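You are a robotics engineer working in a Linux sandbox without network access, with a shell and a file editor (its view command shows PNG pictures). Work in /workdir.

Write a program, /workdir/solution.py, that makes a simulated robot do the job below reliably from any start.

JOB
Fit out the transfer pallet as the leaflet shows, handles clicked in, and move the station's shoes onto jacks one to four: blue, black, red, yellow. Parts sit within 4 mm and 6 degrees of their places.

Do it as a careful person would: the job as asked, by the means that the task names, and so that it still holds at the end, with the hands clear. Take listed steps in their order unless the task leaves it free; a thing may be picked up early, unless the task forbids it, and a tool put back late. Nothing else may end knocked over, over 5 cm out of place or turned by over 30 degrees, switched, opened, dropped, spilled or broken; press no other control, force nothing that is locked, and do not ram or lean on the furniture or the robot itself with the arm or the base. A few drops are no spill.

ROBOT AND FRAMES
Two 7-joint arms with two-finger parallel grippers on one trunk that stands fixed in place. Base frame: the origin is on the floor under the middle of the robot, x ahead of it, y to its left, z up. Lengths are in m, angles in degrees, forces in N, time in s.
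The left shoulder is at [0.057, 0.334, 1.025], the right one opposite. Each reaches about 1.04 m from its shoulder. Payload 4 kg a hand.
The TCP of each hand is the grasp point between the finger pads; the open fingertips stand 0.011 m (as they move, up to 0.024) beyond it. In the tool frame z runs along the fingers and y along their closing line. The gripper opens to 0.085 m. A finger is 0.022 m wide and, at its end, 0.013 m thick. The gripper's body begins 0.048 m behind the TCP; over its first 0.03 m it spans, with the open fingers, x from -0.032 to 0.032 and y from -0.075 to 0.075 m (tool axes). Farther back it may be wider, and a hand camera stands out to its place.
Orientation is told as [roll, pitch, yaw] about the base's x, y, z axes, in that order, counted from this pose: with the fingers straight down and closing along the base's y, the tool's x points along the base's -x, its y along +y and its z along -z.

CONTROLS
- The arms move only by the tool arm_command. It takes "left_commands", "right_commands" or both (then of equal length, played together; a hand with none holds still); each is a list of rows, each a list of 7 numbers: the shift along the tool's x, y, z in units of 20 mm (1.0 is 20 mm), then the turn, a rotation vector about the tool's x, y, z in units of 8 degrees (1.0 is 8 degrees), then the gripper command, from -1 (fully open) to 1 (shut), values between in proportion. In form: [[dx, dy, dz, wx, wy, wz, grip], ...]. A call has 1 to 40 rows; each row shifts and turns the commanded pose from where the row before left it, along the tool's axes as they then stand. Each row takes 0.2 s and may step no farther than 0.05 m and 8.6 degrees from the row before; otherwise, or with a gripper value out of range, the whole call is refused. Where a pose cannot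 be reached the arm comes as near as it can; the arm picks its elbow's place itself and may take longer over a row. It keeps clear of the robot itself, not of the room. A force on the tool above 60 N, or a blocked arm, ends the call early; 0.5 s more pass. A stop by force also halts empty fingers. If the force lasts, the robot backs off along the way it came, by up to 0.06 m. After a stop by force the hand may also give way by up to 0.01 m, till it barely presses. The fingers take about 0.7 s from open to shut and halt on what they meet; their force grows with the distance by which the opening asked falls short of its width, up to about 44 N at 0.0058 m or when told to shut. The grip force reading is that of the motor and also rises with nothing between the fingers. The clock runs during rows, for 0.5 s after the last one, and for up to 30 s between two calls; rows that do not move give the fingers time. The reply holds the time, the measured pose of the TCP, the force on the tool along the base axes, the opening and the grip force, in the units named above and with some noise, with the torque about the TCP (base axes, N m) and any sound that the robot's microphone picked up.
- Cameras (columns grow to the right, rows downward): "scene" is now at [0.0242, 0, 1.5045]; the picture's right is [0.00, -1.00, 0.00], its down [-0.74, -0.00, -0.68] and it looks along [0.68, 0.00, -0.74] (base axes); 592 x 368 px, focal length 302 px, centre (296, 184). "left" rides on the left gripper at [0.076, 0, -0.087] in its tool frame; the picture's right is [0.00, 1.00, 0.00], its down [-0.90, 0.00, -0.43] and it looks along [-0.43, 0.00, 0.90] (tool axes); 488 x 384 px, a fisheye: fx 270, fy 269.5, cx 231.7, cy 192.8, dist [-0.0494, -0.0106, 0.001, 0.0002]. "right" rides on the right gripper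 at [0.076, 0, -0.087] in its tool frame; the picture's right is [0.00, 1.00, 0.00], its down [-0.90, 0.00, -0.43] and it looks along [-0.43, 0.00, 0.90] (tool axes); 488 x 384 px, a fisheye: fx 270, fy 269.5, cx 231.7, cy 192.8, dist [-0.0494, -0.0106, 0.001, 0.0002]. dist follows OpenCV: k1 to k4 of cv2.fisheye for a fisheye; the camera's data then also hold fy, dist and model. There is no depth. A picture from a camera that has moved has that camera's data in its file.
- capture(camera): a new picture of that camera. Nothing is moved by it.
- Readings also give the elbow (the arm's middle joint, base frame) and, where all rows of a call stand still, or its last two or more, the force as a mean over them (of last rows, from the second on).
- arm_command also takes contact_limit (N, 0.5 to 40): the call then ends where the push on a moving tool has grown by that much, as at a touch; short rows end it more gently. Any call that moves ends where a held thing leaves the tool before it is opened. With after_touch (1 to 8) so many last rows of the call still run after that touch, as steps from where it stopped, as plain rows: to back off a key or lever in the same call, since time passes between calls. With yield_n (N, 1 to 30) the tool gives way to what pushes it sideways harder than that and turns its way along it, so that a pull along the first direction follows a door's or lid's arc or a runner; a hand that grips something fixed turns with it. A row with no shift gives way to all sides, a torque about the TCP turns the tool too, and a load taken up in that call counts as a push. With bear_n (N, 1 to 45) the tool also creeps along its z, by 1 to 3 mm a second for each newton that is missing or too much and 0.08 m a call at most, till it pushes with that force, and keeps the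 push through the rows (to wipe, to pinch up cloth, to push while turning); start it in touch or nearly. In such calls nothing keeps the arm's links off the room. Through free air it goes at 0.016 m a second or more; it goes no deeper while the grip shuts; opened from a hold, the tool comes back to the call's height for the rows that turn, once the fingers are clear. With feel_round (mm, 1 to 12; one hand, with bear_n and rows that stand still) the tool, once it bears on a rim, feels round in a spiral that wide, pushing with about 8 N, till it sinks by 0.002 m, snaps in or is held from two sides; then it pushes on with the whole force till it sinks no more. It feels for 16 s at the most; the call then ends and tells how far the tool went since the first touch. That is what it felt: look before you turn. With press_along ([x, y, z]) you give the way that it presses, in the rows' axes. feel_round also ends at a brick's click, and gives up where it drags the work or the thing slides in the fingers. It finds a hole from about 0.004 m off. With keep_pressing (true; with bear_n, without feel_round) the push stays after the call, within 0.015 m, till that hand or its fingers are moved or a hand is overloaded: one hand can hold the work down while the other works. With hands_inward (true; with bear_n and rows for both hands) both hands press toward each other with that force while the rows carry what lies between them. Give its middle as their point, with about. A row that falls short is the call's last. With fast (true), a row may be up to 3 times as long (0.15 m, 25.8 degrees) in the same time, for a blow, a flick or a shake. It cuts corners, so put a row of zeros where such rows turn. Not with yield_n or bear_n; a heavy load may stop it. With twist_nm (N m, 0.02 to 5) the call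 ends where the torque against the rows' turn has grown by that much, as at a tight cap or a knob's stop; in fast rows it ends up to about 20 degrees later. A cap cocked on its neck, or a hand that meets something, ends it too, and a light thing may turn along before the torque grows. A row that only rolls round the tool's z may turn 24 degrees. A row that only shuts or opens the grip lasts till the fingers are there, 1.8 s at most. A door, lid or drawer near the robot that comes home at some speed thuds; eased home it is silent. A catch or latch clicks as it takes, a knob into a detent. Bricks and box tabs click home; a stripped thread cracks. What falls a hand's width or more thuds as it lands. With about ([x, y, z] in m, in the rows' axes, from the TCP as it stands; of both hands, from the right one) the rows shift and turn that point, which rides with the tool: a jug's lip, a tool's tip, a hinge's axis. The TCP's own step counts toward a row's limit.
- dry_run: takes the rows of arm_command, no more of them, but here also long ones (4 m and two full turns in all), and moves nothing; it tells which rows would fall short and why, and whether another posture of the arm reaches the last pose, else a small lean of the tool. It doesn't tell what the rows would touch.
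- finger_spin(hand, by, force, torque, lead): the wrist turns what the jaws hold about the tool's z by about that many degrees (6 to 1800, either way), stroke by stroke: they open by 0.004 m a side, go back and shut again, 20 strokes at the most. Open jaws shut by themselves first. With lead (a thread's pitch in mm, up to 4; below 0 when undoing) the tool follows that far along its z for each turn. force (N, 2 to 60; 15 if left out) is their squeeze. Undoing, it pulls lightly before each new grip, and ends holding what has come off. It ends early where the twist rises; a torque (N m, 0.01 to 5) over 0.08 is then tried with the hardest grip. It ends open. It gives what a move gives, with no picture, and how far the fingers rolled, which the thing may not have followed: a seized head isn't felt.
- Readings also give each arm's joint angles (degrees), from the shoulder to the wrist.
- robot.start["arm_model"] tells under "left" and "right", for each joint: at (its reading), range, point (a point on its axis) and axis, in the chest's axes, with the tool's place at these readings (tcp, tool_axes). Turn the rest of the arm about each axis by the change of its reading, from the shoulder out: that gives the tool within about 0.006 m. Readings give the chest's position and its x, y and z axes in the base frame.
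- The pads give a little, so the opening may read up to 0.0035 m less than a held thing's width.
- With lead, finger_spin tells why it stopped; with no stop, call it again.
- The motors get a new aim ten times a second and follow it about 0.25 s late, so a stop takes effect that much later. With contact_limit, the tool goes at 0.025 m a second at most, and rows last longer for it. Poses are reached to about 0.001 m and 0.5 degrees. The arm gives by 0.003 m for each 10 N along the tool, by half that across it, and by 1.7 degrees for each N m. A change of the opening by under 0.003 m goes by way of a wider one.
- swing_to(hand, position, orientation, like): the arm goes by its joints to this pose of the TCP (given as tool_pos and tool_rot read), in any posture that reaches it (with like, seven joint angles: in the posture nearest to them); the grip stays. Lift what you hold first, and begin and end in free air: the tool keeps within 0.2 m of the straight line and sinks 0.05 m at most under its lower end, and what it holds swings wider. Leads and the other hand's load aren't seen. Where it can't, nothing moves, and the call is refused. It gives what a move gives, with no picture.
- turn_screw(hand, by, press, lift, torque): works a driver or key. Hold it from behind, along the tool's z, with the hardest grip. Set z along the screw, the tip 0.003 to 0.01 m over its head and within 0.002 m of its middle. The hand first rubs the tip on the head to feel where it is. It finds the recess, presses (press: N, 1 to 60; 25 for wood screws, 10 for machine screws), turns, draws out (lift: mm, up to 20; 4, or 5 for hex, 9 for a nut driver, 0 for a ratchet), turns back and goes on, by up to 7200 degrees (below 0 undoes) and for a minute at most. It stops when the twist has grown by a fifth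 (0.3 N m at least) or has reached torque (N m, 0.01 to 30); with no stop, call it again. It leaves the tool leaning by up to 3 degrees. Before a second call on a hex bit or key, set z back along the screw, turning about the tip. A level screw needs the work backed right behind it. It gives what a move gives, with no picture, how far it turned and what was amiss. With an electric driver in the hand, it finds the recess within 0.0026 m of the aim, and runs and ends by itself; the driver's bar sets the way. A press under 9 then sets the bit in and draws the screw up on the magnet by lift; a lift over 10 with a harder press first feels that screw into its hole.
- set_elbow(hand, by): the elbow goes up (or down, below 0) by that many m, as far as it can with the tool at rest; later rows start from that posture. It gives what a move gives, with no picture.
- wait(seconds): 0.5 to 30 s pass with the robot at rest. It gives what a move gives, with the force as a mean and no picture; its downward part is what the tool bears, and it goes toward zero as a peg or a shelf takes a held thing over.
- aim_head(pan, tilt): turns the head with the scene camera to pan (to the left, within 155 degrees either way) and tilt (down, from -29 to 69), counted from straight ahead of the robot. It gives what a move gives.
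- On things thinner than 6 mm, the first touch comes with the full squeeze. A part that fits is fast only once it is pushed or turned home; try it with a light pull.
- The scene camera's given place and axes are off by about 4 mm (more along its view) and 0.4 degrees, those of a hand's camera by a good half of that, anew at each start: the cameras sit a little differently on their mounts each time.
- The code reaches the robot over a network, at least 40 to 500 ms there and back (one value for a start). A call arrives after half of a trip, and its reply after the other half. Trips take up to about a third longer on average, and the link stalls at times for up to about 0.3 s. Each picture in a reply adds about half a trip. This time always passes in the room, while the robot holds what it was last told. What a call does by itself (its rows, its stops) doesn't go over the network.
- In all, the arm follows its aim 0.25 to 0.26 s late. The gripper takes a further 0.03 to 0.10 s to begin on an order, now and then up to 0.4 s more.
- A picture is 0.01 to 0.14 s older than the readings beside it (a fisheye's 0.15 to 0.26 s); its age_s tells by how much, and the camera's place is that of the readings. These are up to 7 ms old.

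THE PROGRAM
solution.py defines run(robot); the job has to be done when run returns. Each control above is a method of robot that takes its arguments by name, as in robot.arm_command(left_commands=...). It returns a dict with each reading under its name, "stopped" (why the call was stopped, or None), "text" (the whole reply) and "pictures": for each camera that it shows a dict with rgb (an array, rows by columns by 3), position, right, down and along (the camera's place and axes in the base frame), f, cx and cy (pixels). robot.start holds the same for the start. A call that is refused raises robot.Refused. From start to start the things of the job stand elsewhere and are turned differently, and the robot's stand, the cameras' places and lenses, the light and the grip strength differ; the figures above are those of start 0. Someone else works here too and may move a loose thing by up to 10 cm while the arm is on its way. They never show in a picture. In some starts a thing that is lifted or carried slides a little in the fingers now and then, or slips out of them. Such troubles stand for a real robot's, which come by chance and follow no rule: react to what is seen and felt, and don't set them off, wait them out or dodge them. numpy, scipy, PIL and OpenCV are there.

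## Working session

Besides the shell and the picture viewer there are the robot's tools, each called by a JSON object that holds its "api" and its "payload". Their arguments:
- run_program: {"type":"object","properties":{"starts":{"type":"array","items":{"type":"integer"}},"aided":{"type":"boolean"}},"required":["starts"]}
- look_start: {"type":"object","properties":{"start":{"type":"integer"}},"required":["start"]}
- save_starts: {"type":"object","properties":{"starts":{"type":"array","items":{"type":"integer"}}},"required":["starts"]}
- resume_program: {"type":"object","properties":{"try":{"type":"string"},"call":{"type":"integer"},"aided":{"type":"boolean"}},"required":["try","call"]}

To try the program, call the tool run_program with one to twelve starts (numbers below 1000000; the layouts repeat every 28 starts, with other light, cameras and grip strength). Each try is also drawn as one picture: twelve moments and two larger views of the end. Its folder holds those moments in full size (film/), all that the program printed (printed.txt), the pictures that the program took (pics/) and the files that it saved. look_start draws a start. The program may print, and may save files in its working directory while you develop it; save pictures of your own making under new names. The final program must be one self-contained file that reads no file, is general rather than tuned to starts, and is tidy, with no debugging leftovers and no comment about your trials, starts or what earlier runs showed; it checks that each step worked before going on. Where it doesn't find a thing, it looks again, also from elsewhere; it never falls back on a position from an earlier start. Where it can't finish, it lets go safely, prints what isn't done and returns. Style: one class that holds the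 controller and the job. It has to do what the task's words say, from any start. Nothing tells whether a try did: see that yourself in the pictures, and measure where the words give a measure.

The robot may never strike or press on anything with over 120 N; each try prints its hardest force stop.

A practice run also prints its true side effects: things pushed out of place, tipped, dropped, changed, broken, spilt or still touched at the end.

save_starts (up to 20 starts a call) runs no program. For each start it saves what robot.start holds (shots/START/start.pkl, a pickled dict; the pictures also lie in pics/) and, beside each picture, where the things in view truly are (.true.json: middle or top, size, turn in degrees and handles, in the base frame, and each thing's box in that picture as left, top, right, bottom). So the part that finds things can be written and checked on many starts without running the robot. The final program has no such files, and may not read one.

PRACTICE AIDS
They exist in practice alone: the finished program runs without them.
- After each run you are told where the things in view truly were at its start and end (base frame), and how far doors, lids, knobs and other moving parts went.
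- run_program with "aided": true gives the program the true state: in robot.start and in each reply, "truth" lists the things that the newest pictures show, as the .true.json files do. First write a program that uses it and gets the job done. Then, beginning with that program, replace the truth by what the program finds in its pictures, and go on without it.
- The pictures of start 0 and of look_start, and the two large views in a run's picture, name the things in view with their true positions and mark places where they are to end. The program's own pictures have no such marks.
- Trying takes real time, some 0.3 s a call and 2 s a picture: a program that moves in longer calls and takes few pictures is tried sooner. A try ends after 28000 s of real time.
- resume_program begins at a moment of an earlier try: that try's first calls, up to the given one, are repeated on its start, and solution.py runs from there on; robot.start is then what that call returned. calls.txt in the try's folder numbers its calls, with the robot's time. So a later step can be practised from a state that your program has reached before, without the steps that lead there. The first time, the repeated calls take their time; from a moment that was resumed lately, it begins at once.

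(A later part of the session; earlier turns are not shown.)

```bash
cd /workdir && ls -la . src dev && wc -l src/*.py && cat src/00* 2>/dev/null; cat src/10_geometry.py src/20_models.py
```

```text
.:
total 64
drwxr-xr-x  9 agent agent  4096 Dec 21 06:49 .
drwxr-xr-x 22 root  root   4096 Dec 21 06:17 ..
drwxr-xr-x  2 agent agent  4096 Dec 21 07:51 dev
drwxr-xr-x  2 agent agent  4096 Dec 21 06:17 pics
drwxr-xr-x 13 agent agent  4096 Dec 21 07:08 runs
drwxr-xr-x 32 agent agent  4096 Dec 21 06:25 shots
-rw-r--r--  1 agent agent 27960 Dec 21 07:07 solution.py
drwxr-xr-x  2 agent agent  4096 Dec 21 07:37 src
drwxr-xr-x  3 agent agent  4096 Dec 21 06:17 start0
drwxr-xr-x  2 agent agent  4096 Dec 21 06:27 view

dev:
total 14308
drwxr-xr-x 2 agent agent     4096 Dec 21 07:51 .
drwxr-xr-x 9 agent agent     4096 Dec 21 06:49 ..
-rw-r--r-- 1 agent agent      230 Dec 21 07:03 build.py
-rw-r--r-- 1 agent agent      554 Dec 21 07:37 common.py
-rw-r--r-- 1 agent agent     2069 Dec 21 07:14 draw.py
-rw-r--r-- 1 agent agent     1199 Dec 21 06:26 e1.py
-rw-r--r-- 1 agent agent      867 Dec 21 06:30 e2.py
-rw-r--r-- 1 agent agent     2824 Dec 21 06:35 e3.py
-rw-r--r-- 1 agent agent     5037 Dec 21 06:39 e4.py
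-rw-r--r-- 1 agent agent     2402 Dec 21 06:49 fitshoe.py
-rw-r--r-- 1 agent agent      952 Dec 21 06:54 fitshoe2.py
-rw-r--r-- 1 agent agent     2848 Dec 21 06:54 fitshoe3.py
-rw-r--r-- 1 agent agent     1585 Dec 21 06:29 geo.py
-rw-r--r-- 1 agent agent     1978 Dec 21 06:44 hull.py
-rw-r--r-- 1 agent agent 11907282 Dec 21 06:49 hullviews.pkl
-rw-r--r-- 1 agent agent     3866 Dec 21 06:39 lib0.py
-rw-r--r-- 1 agent agent      278 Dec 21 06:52 mount0_left.pkl
-rw-r--r-- 1 agent agent      278 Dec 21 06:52 mount0_right.pkl
-rw-r--r-- 1 agent agent     2893 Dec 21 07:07 s1.py
-rw-r--r-- 1 agent agent     1719 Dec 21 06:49 shoe0.py
-rw-r--r-- 1 agent agent     2235 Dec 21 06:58 shoe_table.txt
-rw-r--r-- 1 agent agent     1848 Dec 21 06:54 shoe_table0.txt
-rw-r--r-- 1 agent agent      794 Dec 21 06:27 show.py
-rw-r--r-- 1 agent agent      624 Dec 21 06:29 t1.py
-rw-r--r-- 1 agent agent      834 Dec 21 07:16 t10.py
-rw-r--r-- 1 agent agent      223 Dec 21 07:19 t11.py
-rw-r--r-- 1 agent agent      705 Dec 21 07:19 t12.py
-rw-r--r-- 1 agent agent     1170 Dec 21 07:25 t13.py
-rw-r--r-- 1 agent agent     1236 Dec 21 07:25 t14.py
-rw-r--r-- 1 agent agent      472 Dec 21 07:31 t15.py
-rw-r--r-- 1 agent agent     3125 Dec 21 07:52 t16.py
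-rw-r--r-- 1 agent agent      637 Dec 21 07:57 t17.py
-rw-r--r-- 1 agent agent     3395 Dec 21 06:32 t2.py
-rw-r--r-- 1 agent agent      732 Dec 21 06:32 t3.py
-rw-r--r-- 1 agent agent      894 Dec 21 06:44 t4.py
-rw-r--r-- 1 agent agent     2099 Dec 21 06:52 t5.py
-rw-r--r-- 1 agent agent      635 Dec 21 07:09 t6.py
-rw-r--r-- 1 agent agent      883 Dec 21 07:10 t7.py
-rw-r--r-- 1 agent agent      462 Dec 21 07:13 t8.py
-rw-r--r-- 1 agent agent     3345 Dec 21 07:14 t9.py
-rw-r--r-- 1 agent agent   425743 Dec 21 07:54 world1.pkl
-rw-r--r-- 1 agent agent   426061 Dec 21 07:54 world11.pkl
-rw-r--r-- 1 agent agent   426061 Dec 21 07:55 world14.pkl
-rw-r--r-- 1 agent agent   426061 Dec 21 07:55 world2.pkl
-rw-r--r-- 1 agent agent   426061 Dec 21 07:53 world3.pkl
-rw-r--r-- 1 agent agent   426061 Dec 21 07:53 world8.pkl

src:
total 108
drwxr-xr-x 2 agent agent  4096 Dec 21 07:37 .
drwxr-xr-x 9 agent agent  4096 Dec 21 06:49 ..
-rw-r--r-- 1 agent agent  8430 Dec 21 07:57 10_geometry.py
-rw-r--r-- 1 agent agent  7016 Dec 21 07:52 20_models.py
-rw-r--r-- 1 agent agent 16154 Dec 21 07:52 30_vision.py
-rw-r--r-- 1 agent agent  6072 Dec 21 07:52 35_find.py
-rw-r--r-- 1 agent agent  5339 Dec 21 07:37 40_arm.py
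-rw-r--r-- 1 agent agent  8087 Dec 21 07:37 45_grips.py
-rw-r--r-- 1 agent agent 12741 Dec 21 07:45 50_job.py
-rw-r--r-- 1 agent agent 22902 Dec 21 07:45 55_job.py
  188 src/10_geometry.py
  142 src/20_models.py
  276 src/30_vision.py
  111 src/35_find.py
  104 src/40_arm.py
  135 src/45_grips.py
  225 src/50_job.py
  432 src/55_job.py
 1613 total
"""Fits out the shoe transfer pallet: handles, jack posts, toe rests, then the four shoes.

Every thing has a small mesh. It is found by colour in the hand cameras' pictures and placed exactly by
fitting the mesh's edges. A part goes to its place in one hand, or from hand to hand where one arm
cannot do both ends of the move. Poses are 4 x 4 matrices in metres; meshes are drawn in millimetres.
"""
from functools import lru_cache
from itertools import product
from types import SimpleNamespace

import cv2
import numpy as np
from scipy.ndimage import gaussian_filter, maximum_filter, minimum_filter1d
from scipy.spatial import cKDTree
from scipy.spatial.transform import Rotation

MM = 0.001
UP = np.array([0.0, 0.0, 1.0])


# ---------------------------------------------------------------- poses

def pose(position=(0, 0, 0), rotation=np.eye(3)):
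    """One pose or, like most of the helpers below, a whole array of them."""
    matrix = np.zeros(np.broadcast_shapes(np.shape(position)[:-1], np.shape(rotation)[:-2]) + (4, 4))
    matrix[..., :3, :3], matrix[..., :3, 3], matrix[..., 3, 3] = rotation, position, 1
    return matrix


def turn(axes, *degrees):
    angles = np.stack(np.broadcast_arrays(*degrees), axis=-1)
    return Rotation.from_euler(axes, angles.reshape(-1, len(axes)), degrees=True).as_matrix().reshape(*angles.shape[:-1], 3, 3)


def spin(vector):
    return Rotation.from_rotvec(vector).as_matrix()


def spin_of(rotation):
    return Rotation.from_matrix(rotation).as_rotvec()


def inverse(frame):
    return pose(-(frame[..., None, :3, 3] @ frame[..., :3, :3])[..., 0, :], frame[..., :3, :3].swapaxes(-1, -2))


def carry(frame, points):
    origin = frame[..., :3, 3].reshape(*frame.shape[:-2], *[1] * (np.ndim(points) - 1), 3)
    return np.asarray(points) @ frame[..., :3, :3].swapaxes(-1, -2) + origin


def shifted(frame, by):
    return pose(frame[..., :3, 3] + by, frame[..., :3, :3])


def backed(tool, distance):
    return shifted(tool, -distance * tool[..., :3, 2])


def unit(vectors):
    return vectors / (np.linalg.norm(vectors, axis=-1, keepdims=True) + 1e-12)


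def apart(a, b):
    """Distance (m) and angle (degrees) between two poses."""
    return np.linalg.norm(a[:3, 3] - b[:3, 3]), np.degrees(np.linalg.norm(spin_of(a[:3, :3].T @ b[:3, :3])))


def pointing(tilt, azimuth=0.0, twist=0.0):
    """Tool axes tilted from straight down toward the azimuth; with no twist the camera is on top."""
    return turn('ZY', azimuth, -tilt) @ np.diag([1.0, -1.0, -1.0]) @ turn('z', twist)


def directions(count):
    """Unit vectors spread evenly over the sphere, from straight up to straight down."""
    z, around = np.linspace(1, -1, count), np.arange(count) * np.pi * (3 - 5 ** 0.5)
    return np.c_[np.sqrt(1 - z * z) * np.cos(around), np.sqrt(1 - z * z) * np.sin(around), z]


WAYS = directions(150)
ATTITUDES = turn('ZYZ', np.arange(0, 360, 15)[:, None], -np.degrees(np.arccos(WAYS[:, 2])),
                 -np.degrees(np.arctan2(WAYS[:, 1], WAYS[:, 0]))).reshape(-1, 3, 3)


# ---------------------------------------------------------------- meshes

PAINTS = ('wood', 'room', 'red', 'orange', 'yellow', 'green', 'mint', 'blue', 'black', 'slate', 'steel', 'grey', 'white',
          'navy', 'leather', 'paper', 'mirror')


def loft(rings, paint, ends=None):
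    """Closed solid through rings of points; paint is one colour or one for each patch between the rings."""
    rings = np.asarray(rings, float)
    count, around = rings.shape[:2]
    paint = np.broadcast_to(paint, (count - 1, around))
    faces = []
    for i, k in product(range(count - 1), range(around)):
        a, b, c, d = rings[i, k], rings[i, (k + 1) % around], rings[i + 1, (k + 1) % around], rings[i + 1, k]
        faces += [((a, b, c), paint[i, k]), ((a, c, d), paint[i, k])]
    for k in range(around):
        faces.append(((rings[0].mean(0), rings[0, (k + 1) % around], rings[0, k]), ends or paint[0, k]))
        faces.append(((rings[-1].mean(0), rings[-1, k], rings[-1, (k + 1) % around]), ends or paint[-1, k]))
    outward = sum(np.linalg.det(corners) for corners, _ in faces) > 0
    return [(corners if outward else corners[::-1], colour) for corners, colour in faces]


def rectangle(length, width, x=0.0, y=0.0):
    return np.array([(-1, -1), (1, -1), (1, 1), (-1, 1)]) * (length / 2, width / 2) + (x, y)


def circle(diameter, x=0.0, y=0.0):
    angles = np.arange(12) * np.pi / 6
    return np.c_[np.cos(angles), np.sin(angles)] * diameter * 0.508 + (x, y)


def level(outline, z):
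    return np.c_[outline, np.full(len(outline), z)]


def prism(outline, bottom, top, paint, ends=None):
    return loft([level(outline, bottom), level(outline, top)], paint, ends)


def mark(outline, z, paint):
    """A flat patch that faces up."""
    ring = level(outline, z)
    return [((ring.mean(0), ring[k - 1], ring[k]), paint) for k in range(len(ring))]


def mesh(*solids, grain=4.0):
    """Triangles, points along their edges and points spread over the surface, all in metres."""
    faces = [face for solid in solids for face in solid]
    corners = np.array([face[0] for face in faces])
    normals = np.cross(corners[:, 1] - corners[:, 0], corners[:, 2] - corners[:, 0])
    areas = np.linalg.norm(normals, axis=1) / 2
    real = areas > 1e-3
    corners, normals, areas = corners[real], unit(normals[real]), areas[real]
    paints = np.array([PAINTS.index(face[1]) for face in faces])[real]
    shared = {}
    for face, k in product(range(len(corners)), range(3)):
        ends = sorted(tuple(end) for end in corners[face, [k - 1, k]].round(3))
        shared.setdefault(tuple(ends), []).append(face)
    points, tangents, sides, sharp = [], [], [], []
    for (a, b), pair in shared.items():
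        first, second = pair[0], pair[-1]
        facing = normals[first] @ normals[second]
        marked = first == second or paints[first] != paints[second] or facing < 0.6
        if marked or facing < 0.99999:
            step = np.subtract(b, a)
            count = max(1, round(np.linalg.norm(step) / (0.6 * grain)))
            points += [a + step * (i + 0.5) / count for i in range(count)]
            tangents += [unit(step)] * count
            sides += [(first, second)] * count
            sharp += [marked] * count
    chance = np.random.default_rng(0)
    owner = np.searchsorted(np.cumsum(areas), np.arange(0.5, areas.sum() / grain ** 2) * grain ** 2)
    skin = np.einsum('nk,nkd->nd', chance.dirichlet((1, 1, 1), len(owner)), corners[owner])
    vertices = np.unique(corners.reshape(-1, 3).round(3), axis=0)
    inside = cKDTree(np.array(points)[sharp]).query(skin)[0] > 0.5 * grain
    groups = [np.flatnonzero(inside & (paints[owner] == paint)) for paint in np.unique(paints[owner[inside]])]
    probes = np.concatenate([group[thinned(skin[group], max(10, 220 * len(group) // inside.sum()))] for group in groups])
    shown = [np.maximum(normals[owner[probes]] @ way, 0) * ~hidden(way, skin[probes] * MM, corners * MM) for way in WAYS]
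    return SimpleNamespace(
        corners=corners * MM, normals=normals, paints=paints, vertices=vertices * MM,
        middle=(vertices.min(0) + vertices.max(0)) / 2 * MM, radius=np.linalg.norm(np.ptp(vertices, axis=0)) / 2 * MM,
        edge=np.array(points) * MM, tangents=np.array(tangents), sides=np.array(sides), sharp=np.array(sharp),
        grain=grain, skin=np.r_[skin, vertices] * MM, probes=(skin[probes] * MM).astype(np.float32), probe_paints=paints[owner[probes]],
        shown=np.array(shown, np.float32) / np.sum(shown, axis=1).mean())


def thinned(points, count):
    """Indices of so many points that lie far from one another."""
    chosen, distance = [0], np.full(len(points), np.inf)
    for _ in range(min(count, len(points)) - 1):
        distance = np.minimum(distance, np.linalg.norm(points - points[chosen[-1]], axis=1))
        chosen.append(distance.argmax())
    return np.array(chosen)


def hidden(eye, points, corners, slack=0.0012):
    """Which points lie behind a triangle as seen from the eye."""
    a, b, c = (corners - eye).transpose(1, 0, 2)
    volume = np.einsum('ij,ij->i', a, np.cross(b, c))
    a, b, c, volume = (value[volume < 0] for value in (a, b, c, volume))
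    rays = points - eye
    rays = rays - slack * unit(rays)
    u, v, w = (rays @ (np.cross(p, q) / volume[:, None]).T for p, q in ((b, c), (c, a), (a, b)))
    return ((u > 0) & (v > 0) & (w > 0) & (u + v + w > 1)).any(axis=1)

# ---------------------------------------------------------------- the things

BENCH_HEIGHT = 0.74                     # m; nominal, until it has been measured
BAYS = (132, 44, -44, -132)             # y of jacks one to four on the pallet and on the station
POST_X, REST_X, HANDLE_Y, LEG_X = 58, -58, 197, 40
PALLET_HEIGHT, RACK_HEIGHT, STATION_HEIGHT = 24, 18, 6
SOCKET_DEPTH, STATION_SINK, PLATE_TOP = 14, 10.5, 49
SHOE_ORDER = ('blue', 'black', 'red', 'yellow')

# A lasted shoe, sole up, from toe to heel, with its origin at the thimble's mouth. For each section: x, then
# (y, z) of the insole's edge, the feather edge, the widest place, the flank, the collar and the top's edge on
# one side, and y of the same six on the other side.
SHOE_SECTIONS = np.array([
@@SHOE@@])


def shoe_solids(colour):
    rings = []
    for x, *rest in SHOE_SECTIONS:
        outer, heights, inner = rest[:12:2], rest[1:12:2], rest[12:]
        ring = list(zip(inner[::-1], heights[::-1])) + list(zip(outer, heights))
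        rings.append([(x, y, z) for y, z in ring])
    crown = ['mint' if x > -47 else colour for x in SHOE_SECTIONS[:-1, 0]]
    sole = ['white' if -140 < x < 20 else 'grey' for x in SHOE_SECTIONS[:-1, 0]]
    paint = [[top, colour, colour, colour, 'grey', middle, 'grey', colour, colour, colour, top, top]
             for top, middle in zip(crown, sole)]
    thimble = [(corners[::-1], black) for corners, black in mark(circle(7.5), -0.1, 'black')]
    return [loft(rings, paint), thimble]


def post_solids(x=0.0, y=0.0, z=0.0):
    """A jack post; the origin of each small part is the middle of its foot."""
    solids = [prism(rectangle(28, 19, x, y), z, z + 40, 'navy'), prism(rectangle(68, 36, x, y), z + 40, z + 49, 'mirror', 'steel'),
              loft([level(circle(across, x, y), z + up) for across, up in ((6, 49), (6, 65), (3, 67))], 'mirror')]
    for side in (-1, 1):
        solids.append(loft([level(rectangle(41, 7.4, x, y + side * 14.2), z + 49.05),
                            level(rectangle(41, 3.4, x, y + side * 16.2), z + 56)], 'mirror', 'steel'))
    return solids


def rest_solids(x=0.0, y=0.0, z=0.0, paint='green'):
    return [prism(rectangle(12, 18, x, y), z, z + 89, paint), prism(rectangle(12, 30, x, y), z + 89, z + 97, 'slate')]


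def handle_solids():
    bar = [level(rectangle(96 - 2 * cut, 14 - 2 * cut), z) for cut, z in ((1.5, 46), (0, 47.5), (0, 59.5), (1.5, 61))]
    return [loft(bar, 'orange')] + [prism(circle(10, x), 0, 46, 'slate') for x in (-LEG_X, LEG_X)]


def pallet_solids():
    """Its origin is the middle of its top."""
    holes = [rectangle(29, 20, POST_X, y) for y in BAYS] + [rectangle(13, 19, REST_X, y) for y in BAYS]
    holes += [circle(11, x, y) for x in (-LEG_X, LEG_X) for y in (-HANDLE_Y, HANDLE_Y)]
    slab = prism(rectangle(183.6, 430), -PALLET_HEIGHT, 0, 'paper', 'steel')
    return [slab, mark(rectangle(10.4, 340, -82.5), 0.05, 'yellow'), *(mark(hole, 0.05, 'slate') for hole in holes)]


def station_solids():
    """Its origin is on its plate, between the jacks and the toe rests."""
    solids = [prism(rectangle(178, 343, 7.5), -STATION_HEIGHT, 0, 'slate')]
    for y in BAYS:
        solids += post_solids(POST_X, y, -STATION_SINK) + rest_solids(REST_X, y, -STATION_SINK, 'mirror')
    return solids


def rack_solids():
    """Its origin is the middle of its top."""
    return [prism(rectangle(50, 783), -RACK_HEIGHT, 0, 'slate')]


def leaflet_solids():
    """A tent card; its origin is the middle of its front foot."""
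    return [loft([[(-6, y, 0), (148, y, 262), (250, y, 0)] for y in (-211, 211)], 'paper')]


@lru_cache(maxsize=None)
def shape_of(name):
    """The mesh of a part, of a fixture, or of a shoe by its paint."""
    if name in PAINTS:
        return mesh(*shoe_solids(name), grain=4.0)
    solids, grain = {'handle': (handle_solids, 3), 'post': (post_solids, 3), 'rest': (rest_solids, 3), 'pallet': (pallet_solids, 6),
                     'station': (station_solids, 5), 'rack': (rack_solids, 7), 'leaflet': (leaflet_solids, 11)}[name]
    return mesh(*solids(), grain=grain)


# ---------------------------------------------------------------- the hands

CAMERA = pose((0.076, 0.0, -0.087), turn('YZ', -25.5, 90))
WIDEST = 0.085


def fingertip(width):
    """How far the fingertips stand beyond the TCP at an opening."""
    return (np.sqrt(57.1 ** 2 - (width / MM / 2 - 5) ** 2) - 32) * MM


@lru_cache(maxsize=None)
def hand_blocks(opening):
    """The hand at an opening (whole mm) as boxes in the tool frame: their frames and half sizes, pads first."""
    half, tip = opening / 2, fingertip(opening * MM) / MM
    joint = np.array([half + 7.8, tip - 44.7])
    knuckle, root, drive = joint + (17.9, -6.3), np.array([12.7, -76.7]), np.array([30.6, -83.2])
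    swing = np.arctan2(37.6, 43.0) - np.arctan2(*(joint - root))
    elbow = drive + turn('z', np.degrees(swing))[:2, :2] @ (31.5, -3.8)
    bars = [((half + 3.5, tip - 34), (half + 3.5, tip - 3.5), 3.5, 11), ((half + 8.5, tip - 8), (half + 15, tip - 38), 4.5, 7.5),
            (joint, knuckle, 6, 8), (root, joint, 6.5, 19.5), (elbow, elbow + (6, 47), 7, 14), (drive, elbow, 7, 9)]
    blocks = []
    for (start, end, thick, wide), side in product(bars, (1, -1)):
        start, end = np.multiply(start, (side, 1)), np.multiply(end, (side, 1))
        lean = -np.degrees(np.arctan2(*(end - start)))
        blocks.append((pose(np.r_[0, (start + end) / 2] * MM, turn('x', lean)),
                       (wide, thick, np.linalg.norm(end - start) / 2 + thick)))
    blocks += [(pose((0, 0, -0.075)), (30, 36, 16)), (pose((0, 0, -0.118)), (39, 41, 27)),
               (pose((0, 0, -0.240)), (47, 47, 95)), (pose((0.056, 0, -0.152)), (19, 48, 17)),
               (CAMERA @ pose((0, 0, -0.017)), (20, 20, 16)), (pose((0.052, 0, -0.116)), (22, 14, 12))]
    return np.array([frame for frame, _ in blocks]), np.array([size for _, size in blocks]) * MM


def boxes(frames, halves, paint):
    """The triangles of some boxes, and points spread over their faces."""
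    cube = np.array([corners for corners, _ in prism(rectangle(2, 2), -1, 1, paint)])
    corners, skin = [], []
    for frame, half in zip(frames, halves):
        lattice = np.array(list(product(*(np.linspace(-1, 1, 2 + int(size / 0.009)) for size in half))))
        corners += [carry(frame, cube * half)]
        skin += [carry(frame, lattice[np.abs(lattice).max(axis=1) == 1] * half)]
    corners = np.concatenate(corners)
    return SimpleNamespace(corners=corners, paints=np.full(len(corners), PAINTS.index(paint)), skin=np.concatenate(skin))


@lru_cache(maxsize=None)
def hand_shape(opening):
    return boxes(*hand_blocks(opening), 'black')


def limb(start, end):
    """A link of an arm as a shape and its pose."""
    along = unit(end - start)
    across = unit(np.cross(along, (1, 2, 3)))
    return (boxes([pose()], [(0.055, 0.055, np.linalg.norm(end - start) / 2 + 0.05)], 'paper'),
            pose((start + end) / 2, np.c_[across, np.cross(along, across), along]))
```

```bash
cd /workdir && cat src/30_vision.py src/35_find.py
```

```text
# ---------------------------------------------------------------- pictures

WOOD = np.array([160.0, 130.0, 92.0])


def ramp(value, low, high):
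    return np.clip((value - low) / (high - low), 0, 1)


def likenesses(image):
    """For each of the PAINTS, how much each pixel looks like it (0 to 255)."""
    hue, saturation, value = cv2.split(cv2.cvtColor(cv2.GaussianBlur(image, (0, 0), 0.7) / 255, cv2.COLOR_RGB2HSV))

    def near(centre, full, none):
        return ramp(np.abs((hue - centre + 180) % 360 - 180), none, full)

    lit, pale = ramp(value, 0.06, 0.14), ramp(saturation, 0.36, 0.24)
    dim = ramp(saturation * value, 0.13, 0.08)
    maps = {
        'wood': near(33, 8, 14) * ramp(saturation, 0.22, 0.32) * ramp(saturation, 0.72, 0.62) * ramp(value, 0.15, 0.28),
        'room': np.full_like(hue, 0.75),
        'red': near(355, 12, 20) * ramp(saturation, 0.40, 0.55) * lit,
        'orange': near(18, 8, 13) * ramp(saturation, 0.52, 0.64) * ramp(value, 0.25, 0.4),
        'yellow': near(44, 8, 13) * ramp(saturation, 0.56, 0.68) * lit,
        'green': near(120, 30, 50) * ramp(saturation, 0.30, 0.48) * lit,
        'mint': near(145, 30, 50) * ramp(saturation, 0.12, 0.24) * lit,
        'blue': near(222, 20, 35) * ramp(saturation, 0.28, 0.45) * ramp(value, 0.03, 0.08),
        'black': dim * ramp(value, 0.34, 0.20),
        'slate': dim * ramp(value, 0.52, 0.40),
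        'steel': pale * ramp(value, 0.28, 0.46),
        'grey': pale * ramp(value, 0.18, 0.32),
        'white': pale * ramp(value, 0.36, 0.56)}
    maps['mirror'] = 0.55 + 0.45 * np.maximum(pale, dim)
    maps['paper'] = 1 - maps['wood']
    maps['navy'] = np.maximum(maps['blue'], maps['black'])
    maps['leather'] = np.max([maps[colour] for colour in SHOE_ORDER], axis=0)
    return np.array([(255 * maps[paint]).astype(np.uint8) for paint in PAINTS])


def woody(image):
    hue, saturation, value = cv2.split(cv2.cvtColor(image / 255, cv2.COLOR_RGB2HSV))
    return (np.abs(hue - 34) < 9) & (saturation > 0.28) & (saturation < 0.58) & (value > 0.25)


def develop(picture, gain):
    """A picture without its lens's distortion, its colours balanced on the bench's wood where enough of that shows."""
    image = picture['rgb'].astype(np.float32)
    lens = np.array([[picture['f'], 0, picture['cx']], [0, picture.get('fy', picture['f']), picture['cy']], [0, 0, 1]])
    valid = np.ones(image.shape[:2], np.uint8)
    wood = woody(image)
    if wood.mean() > 0.04:
        gain = (WOOD / np.median(image[wood], axis=0)).astype(np.float32)
    if 'dist' in picture:
        flat = np.array([[lens[0, 0], 0, 330], [0, lens[0, 0], 225], [0, 0, 1]])
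        maps = cv2.fisheye.initUndistortRectifyMap(lens, np.array(picture['dist'], float), np.eye(3), flat, (660, 440), cv2.CV_32FC1)
        image, valid, lens = cv2.remap(image, *maps, cv2.INTER_CUBIC), cv2.remap(valid, *maps, cv2.INTER_NEAREST), flat
        valid &= cv2.circle(np.zeros_like(valid), (330, 225), int(1.3 * flat[0, 0]), 1, -1)
    image = np.maximum(image, 0) * gain
    valid = cv2.erode(valid, np.ones((5, 5)), borderValue=0) > 0
    patches, labels, sizes, _ = cv2.connectedComponentsWithStats(cv2.erode(woody(image).astype(np.uint8), np.ones((3, 3))))
    bench = np.zeros(valid.shape, np.uint8)
    large = np.isin(labels, [k for k in range(1, patches) if sizes[k, cv2.CC_STAT_AREA] > 150])
    if large.any():
        cv2.fillConvexPoly(bench, cv2.convexHull(cv2.findNonZero(large.astype(np.uint8))), 1)
    return SimpleNamespace(image=image, focal=lens[0, 0], centre=lens[:2, 2], valid=valid, gain=gain,
                           ground=1 - bench, colours=likenesses(image))


def pixels_of(view, local):
    return local[..., :2] / np.maximum(local[..., 2:], 0.002) * view.focal + view.centre.astype(local.dtype)


def project(view, points):
    """Pixels of base-frame points; the view's frame has x to the right, y down and z along the sight."""
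    return pixels_of(view, carry(inverse(view.frame), points))


def cells_of(view, local):
    """Flat indices of the pixels that show points of the view's frame; those outside land on its invalid border."""
    rows, columns = view.valid.shape
    pixels = pixels_of(view, local) + 0.5
    return np.clip(pixels[..., 1], 0, rows - 1).astype(np.int32) * columns + np.clip(pixels[..., 0], 0, columns - 1).astype(np.int32)


def in_sight(view, points, slack=0.004):
    local = carry(inverse(view.frame), points)
    return (local[..., 2] > 0.01) & (local[..., 2] < view.depth.ravel()[cells_of(view, local)] + slack)


def expect(view, things):
    """Draws the known things and the hands into a view: how far off they are and how well they explain each pixel."""
    placed = [(thing.shape, thing.frame) for thing in things if thing.frame is not None] + view.hands
    corners = np.concatenate([carry(inverse(view.frame) @ frame, shape.corners) for shape, frame in placed])
    paints = np.concatenate([shape.paints for shape, _ in placed])
    normals = np.cross(corners[:, 1] - corners[:, 0], corners[:, 2] - corners[:, 0])
    offsets = (normals * corners[:, 0]).sum(axis=1)
    outlines = (16 * pixels_of(view, corners)).astype(np.int32)
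    drawn = np.flatnonzero((offsets < 0) & (corners[..., 2].min(axis=1) > 0.004) & (outlines.max(axis=1) > 0).all(axis=1)
                           & (outlines.min(axis=1) < 16 * np.array(view.valid.shape[::-1])).all(axis=1))
    face = np.full(view.valid.shape, len(corners), np.int32)
    for k in drawn[np.argsort(-corners[drawn, :, 2].max(axis=1))].tolist():
        cv2.fillConvexPoly(face, outlines[k], k, cv2.LINE_4, 4)
    planes = np.r_[normals / np.minimum(offsets, -1e-15)[:, None], [(0, 0, 0.1)]].astype(np.float32)
    across, down = ((np.arange(size, dtype=np.float32) - np.float32(middle)) / np.float32(view.focal)
                    for size, middle in zip(face.shape[::-1], view.centre))
    nearness = planes[:, 0][face] * across + planes[:, 1][face] * down[:, None] + planes[:, 2][face]
    depth = np.maximum(1 / np.maximum(nearness, 0.1), np.r_[corners[..., 2].min(axis=1), 0].astype(np.float32)[face])
    view.depth = cv2.erode(np.where(view.valid, depth, np.float32(0)), np.ones((3, 3)))
    paint = np.where(face < len(corners), np.r_[paints, 0][face], view.ground)
    view.explained = np.take_along_axis(view.colours, paint[None], 0)[0]
    return view


# ---------------------------------------------------------------- finding a thing by its colours

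def probed(view, shape, frames):
    """For each pose and probe of a mesh: how much it shows (1 in all for a whole view), how like its paint its pixel
    is, and how well that pixel is explained already."""
    eye = carry(inverse(frames), view.frame[:3, 3]) - shape.middle
    points = carry((inverse(view.frame) @ frames).astype(np.float32), shape.probes)
    cells = cells_of(view, points)
    weight = shape.shown[(eye @ WAYS.T).argmax(axis=1)] * (points[..., 2] < view.depth.ravel()[cells] + 0.006)
    return (weight, view.colours.ravel()[cells + shape.probe_paints * view.valid.size] / np.float32(255),
            view.explained.ravel()[cells] / np.float32(255))


def evidence(views, shape, frames):
    """For each pose, how much better the mesh explains the pixels it covers than what is known does."""
    return sum((weight * (like - explained - 0.08)).sum(axis=1) for weight, like, explained in (probed(view, shape, frames) for view in views))


def resemblance(views, shape, frame, paints=PAINTS):
    """How like their paints the mesh's visible patches of these paints are, and how much of them shows."""
    weight, like, _ = np.concatenate([probed(view, shape, frame[None]) for view in views], axis=1)
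    weight = weight * np.isin(shape.probe_paints, [PAINTS.index(paint) for paint in paints])
    return (weight * like).sum() / (weight.sum() + 0.002), weight.sum()


def climb(merit, starts, middle, errors, rounds=(60, 30, 16, 10, 6, 4, 3)):
    """Improves the best of many starting poses by trying ever smaller random changes; returns the best few."""
    chance = np.random.default_rng(len(starts))
    frames, merits = starts, merit(starts)
    for number, keep in enumerate(rounds):
        frames = frames[np.argsort(-merits)[:keep]]
        steps = chance.normal(size=(len(frames), 20 + 8 * number, 6)) * errors * 0.75 ** number
        steps[:, 0] = 0
        centres = carry(frames, middle)[:, None]
        turns = spin(steps[..., 3:].reshape(-1, 3)).reshape(*steps.shape[:2], 3, 3)
        tried = pose(centres + steps[..., :3], turns) @ pose(-centres) @ frames[:, None]
        scores = merit(tried.reshape(-1, 4, 4)).reshape(steps.shape[:2])
        frames, merits = tried[np.arange(len(frames)), scores.argmax(axis=1)], scores.max(axis=1)
    return frames[np.argsort(-merits)]


def clusters(views, paints, grid, spread, count):
    """The places in a grid of points where most views show one of the paints and nothing known accounts for it."""
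    votes, voters = np.zeros((2, *grid.shape[:3]), np.float32)
    for view in views:
        fresh = np.maximum(view.colours[[PAINTS.index(paint) for paint in paints]].max(axis=0).astype(np.float32) - view.explained, 0)
        local = carry(inverse(view.frame), grid)
        cells = cells_of(view, local)
        seen = (local[..., 2] > 0.02) & (local[..., 2] < view.depth.ravel()[cells])
        votes += seen * np.sqrt(cv2.blur(fresh / 255, (5, 5)).ravel()[cells].clip(0, 1))
        voters += seen
    density = gaussian_filter((votes / (voters + 0.7)) ** 4, spread, mode='nearest')
    peaks = (density == maximum_filter(density, 5)) & (density > 0.002)
    return grid[peaks][np.argsort(-density[peaks])[:count]]


# ---------------------------------------------------------------- placing a thing by its edges

def sample(image, pixels):
    return cv2.remap(image, pixels.astype(np.float32), None, cv2.INTER_LINEAR, borderMode=cv2.BORDER_REPLICATE)


def edge_matches(view, shape, frame, reach):
    """Pairs the visible edges of a mesh with edges in the picture that lie within reach pixels across them."""
    eye = carry(inverse(frame), view.frame[:3, 3])
    facing = (np.einsum('ij,ij->i', shape.normals, eye - shape.corners[:, 0]) > 0)[shape.sides]
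    index = np.flatnonzero((facing[:, 0] != facing[:, 1]) | (shape.sharp & facing[:, 0]))
    index = index[in_sight(view, carry(frame, shape.edge[index]))]
    index = index[~hidden(eye, shape.edge[index], shape.corners)]
    if not len(index):
        return None
    points, facing = carry(frame, shape.edge[index]), facing[index]
    near = np.where(facing[:, 0], shape.sides[index, 0], shape.sides[index, 1])
    far = shape.sides[index].sum(axis=1) - near
    pixels = project(view, points)
    along = project(view, points + MM * shape.tangents[index] @ frame[:3, :3].T) - pixels
    normals = unit(along[:, ::-1] * (1, -1))
    inward = project(view, points + 0.05 * (carry(frame, shape.corners[near].mean(axis=1)) - points)) - pixels
    normals *= -np.sign(np.einsum('ij,ij->i', normals, inward) + 1e-12)[:, None]
    offsets = np.arange(-reach - 2, reach + 2.1, 0.5)
    line = pixels[:, None] + offsets[:, None] * normals[:, None]
    profile = sum(sample(view.image, line + side * unit(along)[:, None]) for side in (-1, 0, 1)) / 3
    strength = np.linalg.norm(profile[:, 2:] - profile[:, :-2], axis=2)[:, 3:-3]
    inner, outer = np.zeros((2, *line.shape[:2]))
    for paint in set(shape.paints[near]) | set(shape.paints[far]):
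        likeness = sample(view.colours[paint], line) / 255
        inner[shape.paints[near] == paint] = likeness[shape.paints[near] == paint]
        outer[shape.paints[far] == paint] = likeness[shape.paints[far] == paint]
    beyond = np.where((facing.all(axis=1) & (near != far))[:, None], outer[:, 8:], 1 - inner[:, 8:])
    likely = (0.1 + 0.9 * inner[:, :-8]) * (0.4 + 0.6 * beyond)
    offsets = offsets[4:-4]
    merit = np.sqrt(strength) * likely * np.exp(-0.5 * (offsets / (0.9 * reach)) ** 2)
    merit[:, 1:-1] *= (strength[:, 1:-1] >= strength[:, :-2]) & (strength[:, 1:-1] >= strength[:, 2:])
    best, row = 1 + merit[:, 1:-1].argmax(axis=1), np.arange(len(index))
    before, peak, after = (strength[row, best + k] for k in (-1, 0, 1))
    miss = offsets[best] + np.clip(0.25 * (after - before) / (2 * peak - before - after + 1e-6), -0.25, 0.25)
    slope = np.stack([((project(view, points + 0.1 * MM * axis) - pixels) * normals).sum(axis=1) for axis in np.eye(3)], 1)
    scale = view.focal * MM / np.linalg.norm(points - view.frame[:3, 3], axis=1)
    return SimpleNamespace(index=index, points=points, slope=slope / (0.1 * MM), miss=miss, scale=scale,
                           weight=ramp(peak, 3, 14) * likely[row, best] * (merit[row, best] > 0),
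                           length=np.minimum(np.linalg.norm(along, axis=1) / scale, 1))


def robust(found, reach):
    """Least-squares weights of edge matches that discount the far ones."""
    return found.weight * found.length / (1 + (found.miss / max(0.5, 0.35 * reach)) ** 2) ** 1.5


def nudged(frame, twist, axes):
    """The frame shifted along and turned about the given axes."""
    return axes @ pose(twist[:3], spin(twist[3:])) @ inverse(axes) @ frame


def twist_rows(found, axes):
    local = found.slope @ axes[:3, :3]
    return np.c_[local, np.cross(carry(inverse(axes), found.points), local)]


def leeway(*values):
    """Expected errors: three shifts in mm and three turns in degrees."""
    return np.r_[np.multiply(values[:3], MM), np.radians(values[3:])]


def fit(views, shape, start, errors, axes=None, reaches=(8, 6, 4, 3, 2, 2)):
    """Moves a mesh onto its edges in the views. Returns the pose and the share of its edges that agree."""
    axes = pose(carry(start, shape.middle)) if axes is None else axes
    frame, twist, agreeing = start, np.zeros(6), 0.0
    for reach in reaches:
        matches = [found for found in (edge_matches(view, shape, frame, reach) for view in views) if found]
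        if not matches:
            return frame, 0.0
        normal, gradient = np.diag(errors ** -2.0), -twist / errors ** 2
        for found in matches:
            rows, weight = twist_rows(found, shifted(axes, axes[:3, :3] @ twist[:3])), robust(found, reach)
            normal, gradient = normal + rows.T * weight @ rows, gradient + rows.T * weight @ found.miss
        twist = twist + np.linalg.solve(normal, gradient)
        frame = nudged(start, twist, axes)
        agreeing = (sum((found.length * np.sqrt(found.weight) * (np.abs(found.miss) < 0.8 + 0.4 * found.scale)).sum() for found in matches)
                    / (5 + sum(found.length.sum() for found in matches)))
    return frame, agreeing


def calibrate(views, shape, start):
    """Fits a level mesh and the mounting of the cameras together. Returns the mesh's pose and each camera's error."""
    cameras = sorted({view.camera for view in views})
    errors = np.r_[leeway(30, 30, 10, 0.02, 0.02, 5), np.tile(leeway(3, 3, 5, 0.3, 0.3, 0.3), len(cameras)),
                   np.tile(leeway(0.4, 0.4, 0.4, 0.06, 0.06, 0.06), len(views))]
    axes, state = pose(start[:3, 3]), np.zeros(len(errors))
    blocks = np.arange(len(errors)).reshape(-1, 6)
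    for reach in (14, 10, 7, 5, 3, 2, 2, 2):
        normal, gradient = np.diag(errors ** -2.0), -state / errors ** 2
        for view, own in zip(views, blocks[1 + len(cameras):]):
            mount, trial = blocks[1 + cameras.index(view.camera)], SimpleNamespace(**vars(view))
            trial.frame = nudged(view.frame, state[mount] + state[own], view.frame)
            found = edge_matches(trial, shape, nudged(start, state[:6], axes), reach)
            if found:
                rows, weight = np.zeros((len(found.miss), len(errors))), robust(found, reach)
                rows[:, :6] = twist_rows(found, axes)
                rows[:, mount] = rows[:, own] = -twist_rows(found, trial.frame)
                normal, gradient = normal + rows.T * weight @ rows, gradient + rows.T * weight @ found.miss
        state = state + np.linalg.solve(normal, gradient)
    return nudged(start, state[:6], axes), {camera: pose(state[own[:3]], spin(state[own[3:]])) for camera, own in zip(cameras, blocks[1:])}

# ---------------------------------------------------------------- searching the bench

TELLTALES = {'shoe': ('red', 'yellow', 'blue', 'white', 'mint'), 'handle': ('orange',), 'rest': ('green',), 'post': ('steel', 'navy')}
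SURE, STILL, PLAIN = 0.52, 0.52, 0.72     # least quality of a find; least match of a known thing; a match beyond doubt
CELL = 0.005
PLAN = np.stack(np.meshgrid(np.arange(0.2, 1.4, CELL), np.arange(-1.1, 1.1, CELL), [0.0], indexing='ij'), axis=-1)[:, :, 0]


def plan_cells(points):
    """Where points lie in maps of the room as seen from above."""
    index = ((points[..., :2] - PLAN[0, 0, :2]) / CELL + 0.5).astype(int)
    return index[..., 0].clip(0, PLAN.shape[0] - 1), index[..., 1].clip(0, PLAN.shape[1] - 1)


def bench_map(views, height):
    """How far each cell of the plan lies inside the outline of the wooden top."""
    wood = np.zeros(PLAN.shape[:2], np.uint8)
    for view in views:
        cells = cells_of(view, carry(inverse(view.frame), PLAN + UP * height))
        wood |= (view.colours[PAINTS.index('wood')].ravel()[cells] > 200) & view.valid.ravel()[cells]
    _, labels, sizes, _ = cv2.connectedComponentsWithStats(cv2.morphologyEx(wood, cv2.MORPH_OPEN, np.ones((3, 3))))
    top = (labels == 1 + sizes[1:, cv2.CC_STAT_AREA].argmax()).astype(np.uint8)
    cv2.fillConvexPoly(top, cv2.convexHull(cv2.findNonZero(top)), 1)
    return CELL * (cv2.distanceTransform(top, cv2.DIST_L2, 3) - cv2.distanceTransform(1 - top, cv2.DIST_L2, 3))


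def nearest_views(views, point, count=5):
    """The closest views that show the neighbourhood of a point."""
    around = point + 0.02 * WAYS[:75:5]
    showing = [view for view in views if in_sight(view, around).mean() > 0.3]
    return sorted(showing, key=lambda view: np.linalg.norm(view.frame[:3, 3] - point))[:count]


def judged(views, shape, frame, agreeing):
    """A pose, how much of the thing shows, how well colours and edges match, and how sure a find it would be."""
    like, covered = resemblance(views, shape, frame)
    gained = evidence(views, shape, frame[None])[0] / (covered + 0.1)
    return SimpleNamespace(frame=frame, covered=covered, like=like, agreeing=agreeing, match=0.5 * like + 0.5 * agreeing,
                           quality=0.25 * like + 0.25 * gained + 0.5 * agreeing)


def merit_of(found):
    return found.quality * min(found.covered, 4) ** 0.3


def refine(views, shape, start, reaches=(8, 6, 4, 3, 2, 2)):
    """Fits a resting thing near a pose, and sets it exactly upright if its edges allow that."""
    frame, agreeing = fit(views, shape, start, leeway(6, 6, 6, 8, 8, 8), reaches=reaches)
    if frame[2, 2] > 0.94:
        level_axes = turn('z', np.degrees(np.arctan2(frame[1, 0], frame[0, 0])))
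        straight = pose(carry(frame, shape.middle), level_axes) @ pose(-shape.middle)
        straight, share = fit(views, shape, straight, leeway(3, 3, 3, 0.01, 0.01, 5), reaches=(5, 3, 2, 2))
        if share > agreeing - 0.06:
            frame, agreeing = straight, share
    return judged(views, shape, frame, agreeing)


def track(views, shape, start, errors, axes=None):
    """Refits a thing in close views; where that fits poorly, other starts within its leeway are tried too."""
    axes = pose(carry(start, shape.middle)) if axes is None else axes

    def fitted(frame):
        return judged(views, shape, *fit(views, shape, frame, errors, axes, reaches=(14, 9, 6, 4, 3, 2, 2)))

    best = fitted(start)
    if best.match < PLAIN:
        twists = np.random.default_rng(0).normal(size=(1500, 6)) * errors * 1.5
        starts = axes @ pose(twists[:, :3], spin(twists[:, 3:])) @ inverse(axes) @ start
        other = max(map(fitted, starts[np.argsort(-evidence(views, shape, starts))[:4]]), key=merit_of)
        best = other if merit_of(other) > merit_of(best) + 0.03 else best
    return best


def find_fixture(views, shape, telltale, height, nearest, farthest):
    """A level thing that faces the robot, with its origin at a height and between two distances ahead."""
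    def merit(frames):
        return evidence(views, shape, frames)

    def fitted(frame):
        seen = judged(views, shape, *fit(views, shape, frame, leeway(20, 20, 0.2, 0.01, 0.01, 4), reaches=(12, 8, 5, 3, 2)))
        seen.quality *= 0.5 + 0.5 * resemblance(views, shape, seen.frame, [telltale])[0]
        return seen

    places = list(product(np.arange(nearest, farthest, 0.02), np.arange(-0.65, 0.65, 0.03), [height]))
    starts = pose(np.array(places)[:, None], turn('z', np.arange(-20, 21, 10))).reshape(-1, 4, 4)
    starts, found = starts[np.argsort(-merit(starts))], []
    while len(starts) and len(found) < 6:
        close = np.linalg.norm(starts[:, :3, 3] - starts[0, :3, 3], axis=1) < 0.12
        found.append(fitted(climb(merit, starts[close][:12], shape.middle, leeway(10, 15, 0, 0, 0, 3), rounds=(12, 6, 4, 2, 1, 1))[0]))
        starts = starts[~close]
    for sideways, angle in ((0, 4), (20, 0), (0, 7), (10, 2), (10, -2)):
        best = max(found, key=merit_of).frame
        found += [fitted(best @ pose((0, side * sideways * MM, 0), turn('z', side * angle))) for side in (1, -1)]
    return max(found, key=merit_of)


def find_near(views, shape, point, paint, bench):
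    """The best pose, in any attitude, of a thing that shows a paint at about that point."""
    own = shape.probe_paints == PAINTS.index('leather' if paint in SHOE_ORDER else paint)
    outline = shape.vertices[thinned(shape.vertices, 30)]

    def merit(frames):
        lowest = carry(frames, outline)[..., 2].min(axis=1) - bench
        return evidence(views, shape, frames) - len(views) * (ramp(lowest, 0, -0.03) + 0.3 * ramp(lowest, 0.025, 0.15))

    starts = pose(point, ATTITUDES) @ pose(-shape.probes[own].mean(axis=0))
    resting = shifted(starts, UP * (bench - carry(starts, outline)[..., 2].min(axis=1))[:, None])
    spread = 3 + 80 * shape.radius
    frames = climb(merit, np.r_[starts[::2], resting], shape.middle, leeway(spread, spread, spread, 9, 9, 9))
    return max((refine(views, shape, frame) for frame in frames), key=merit_of)
```

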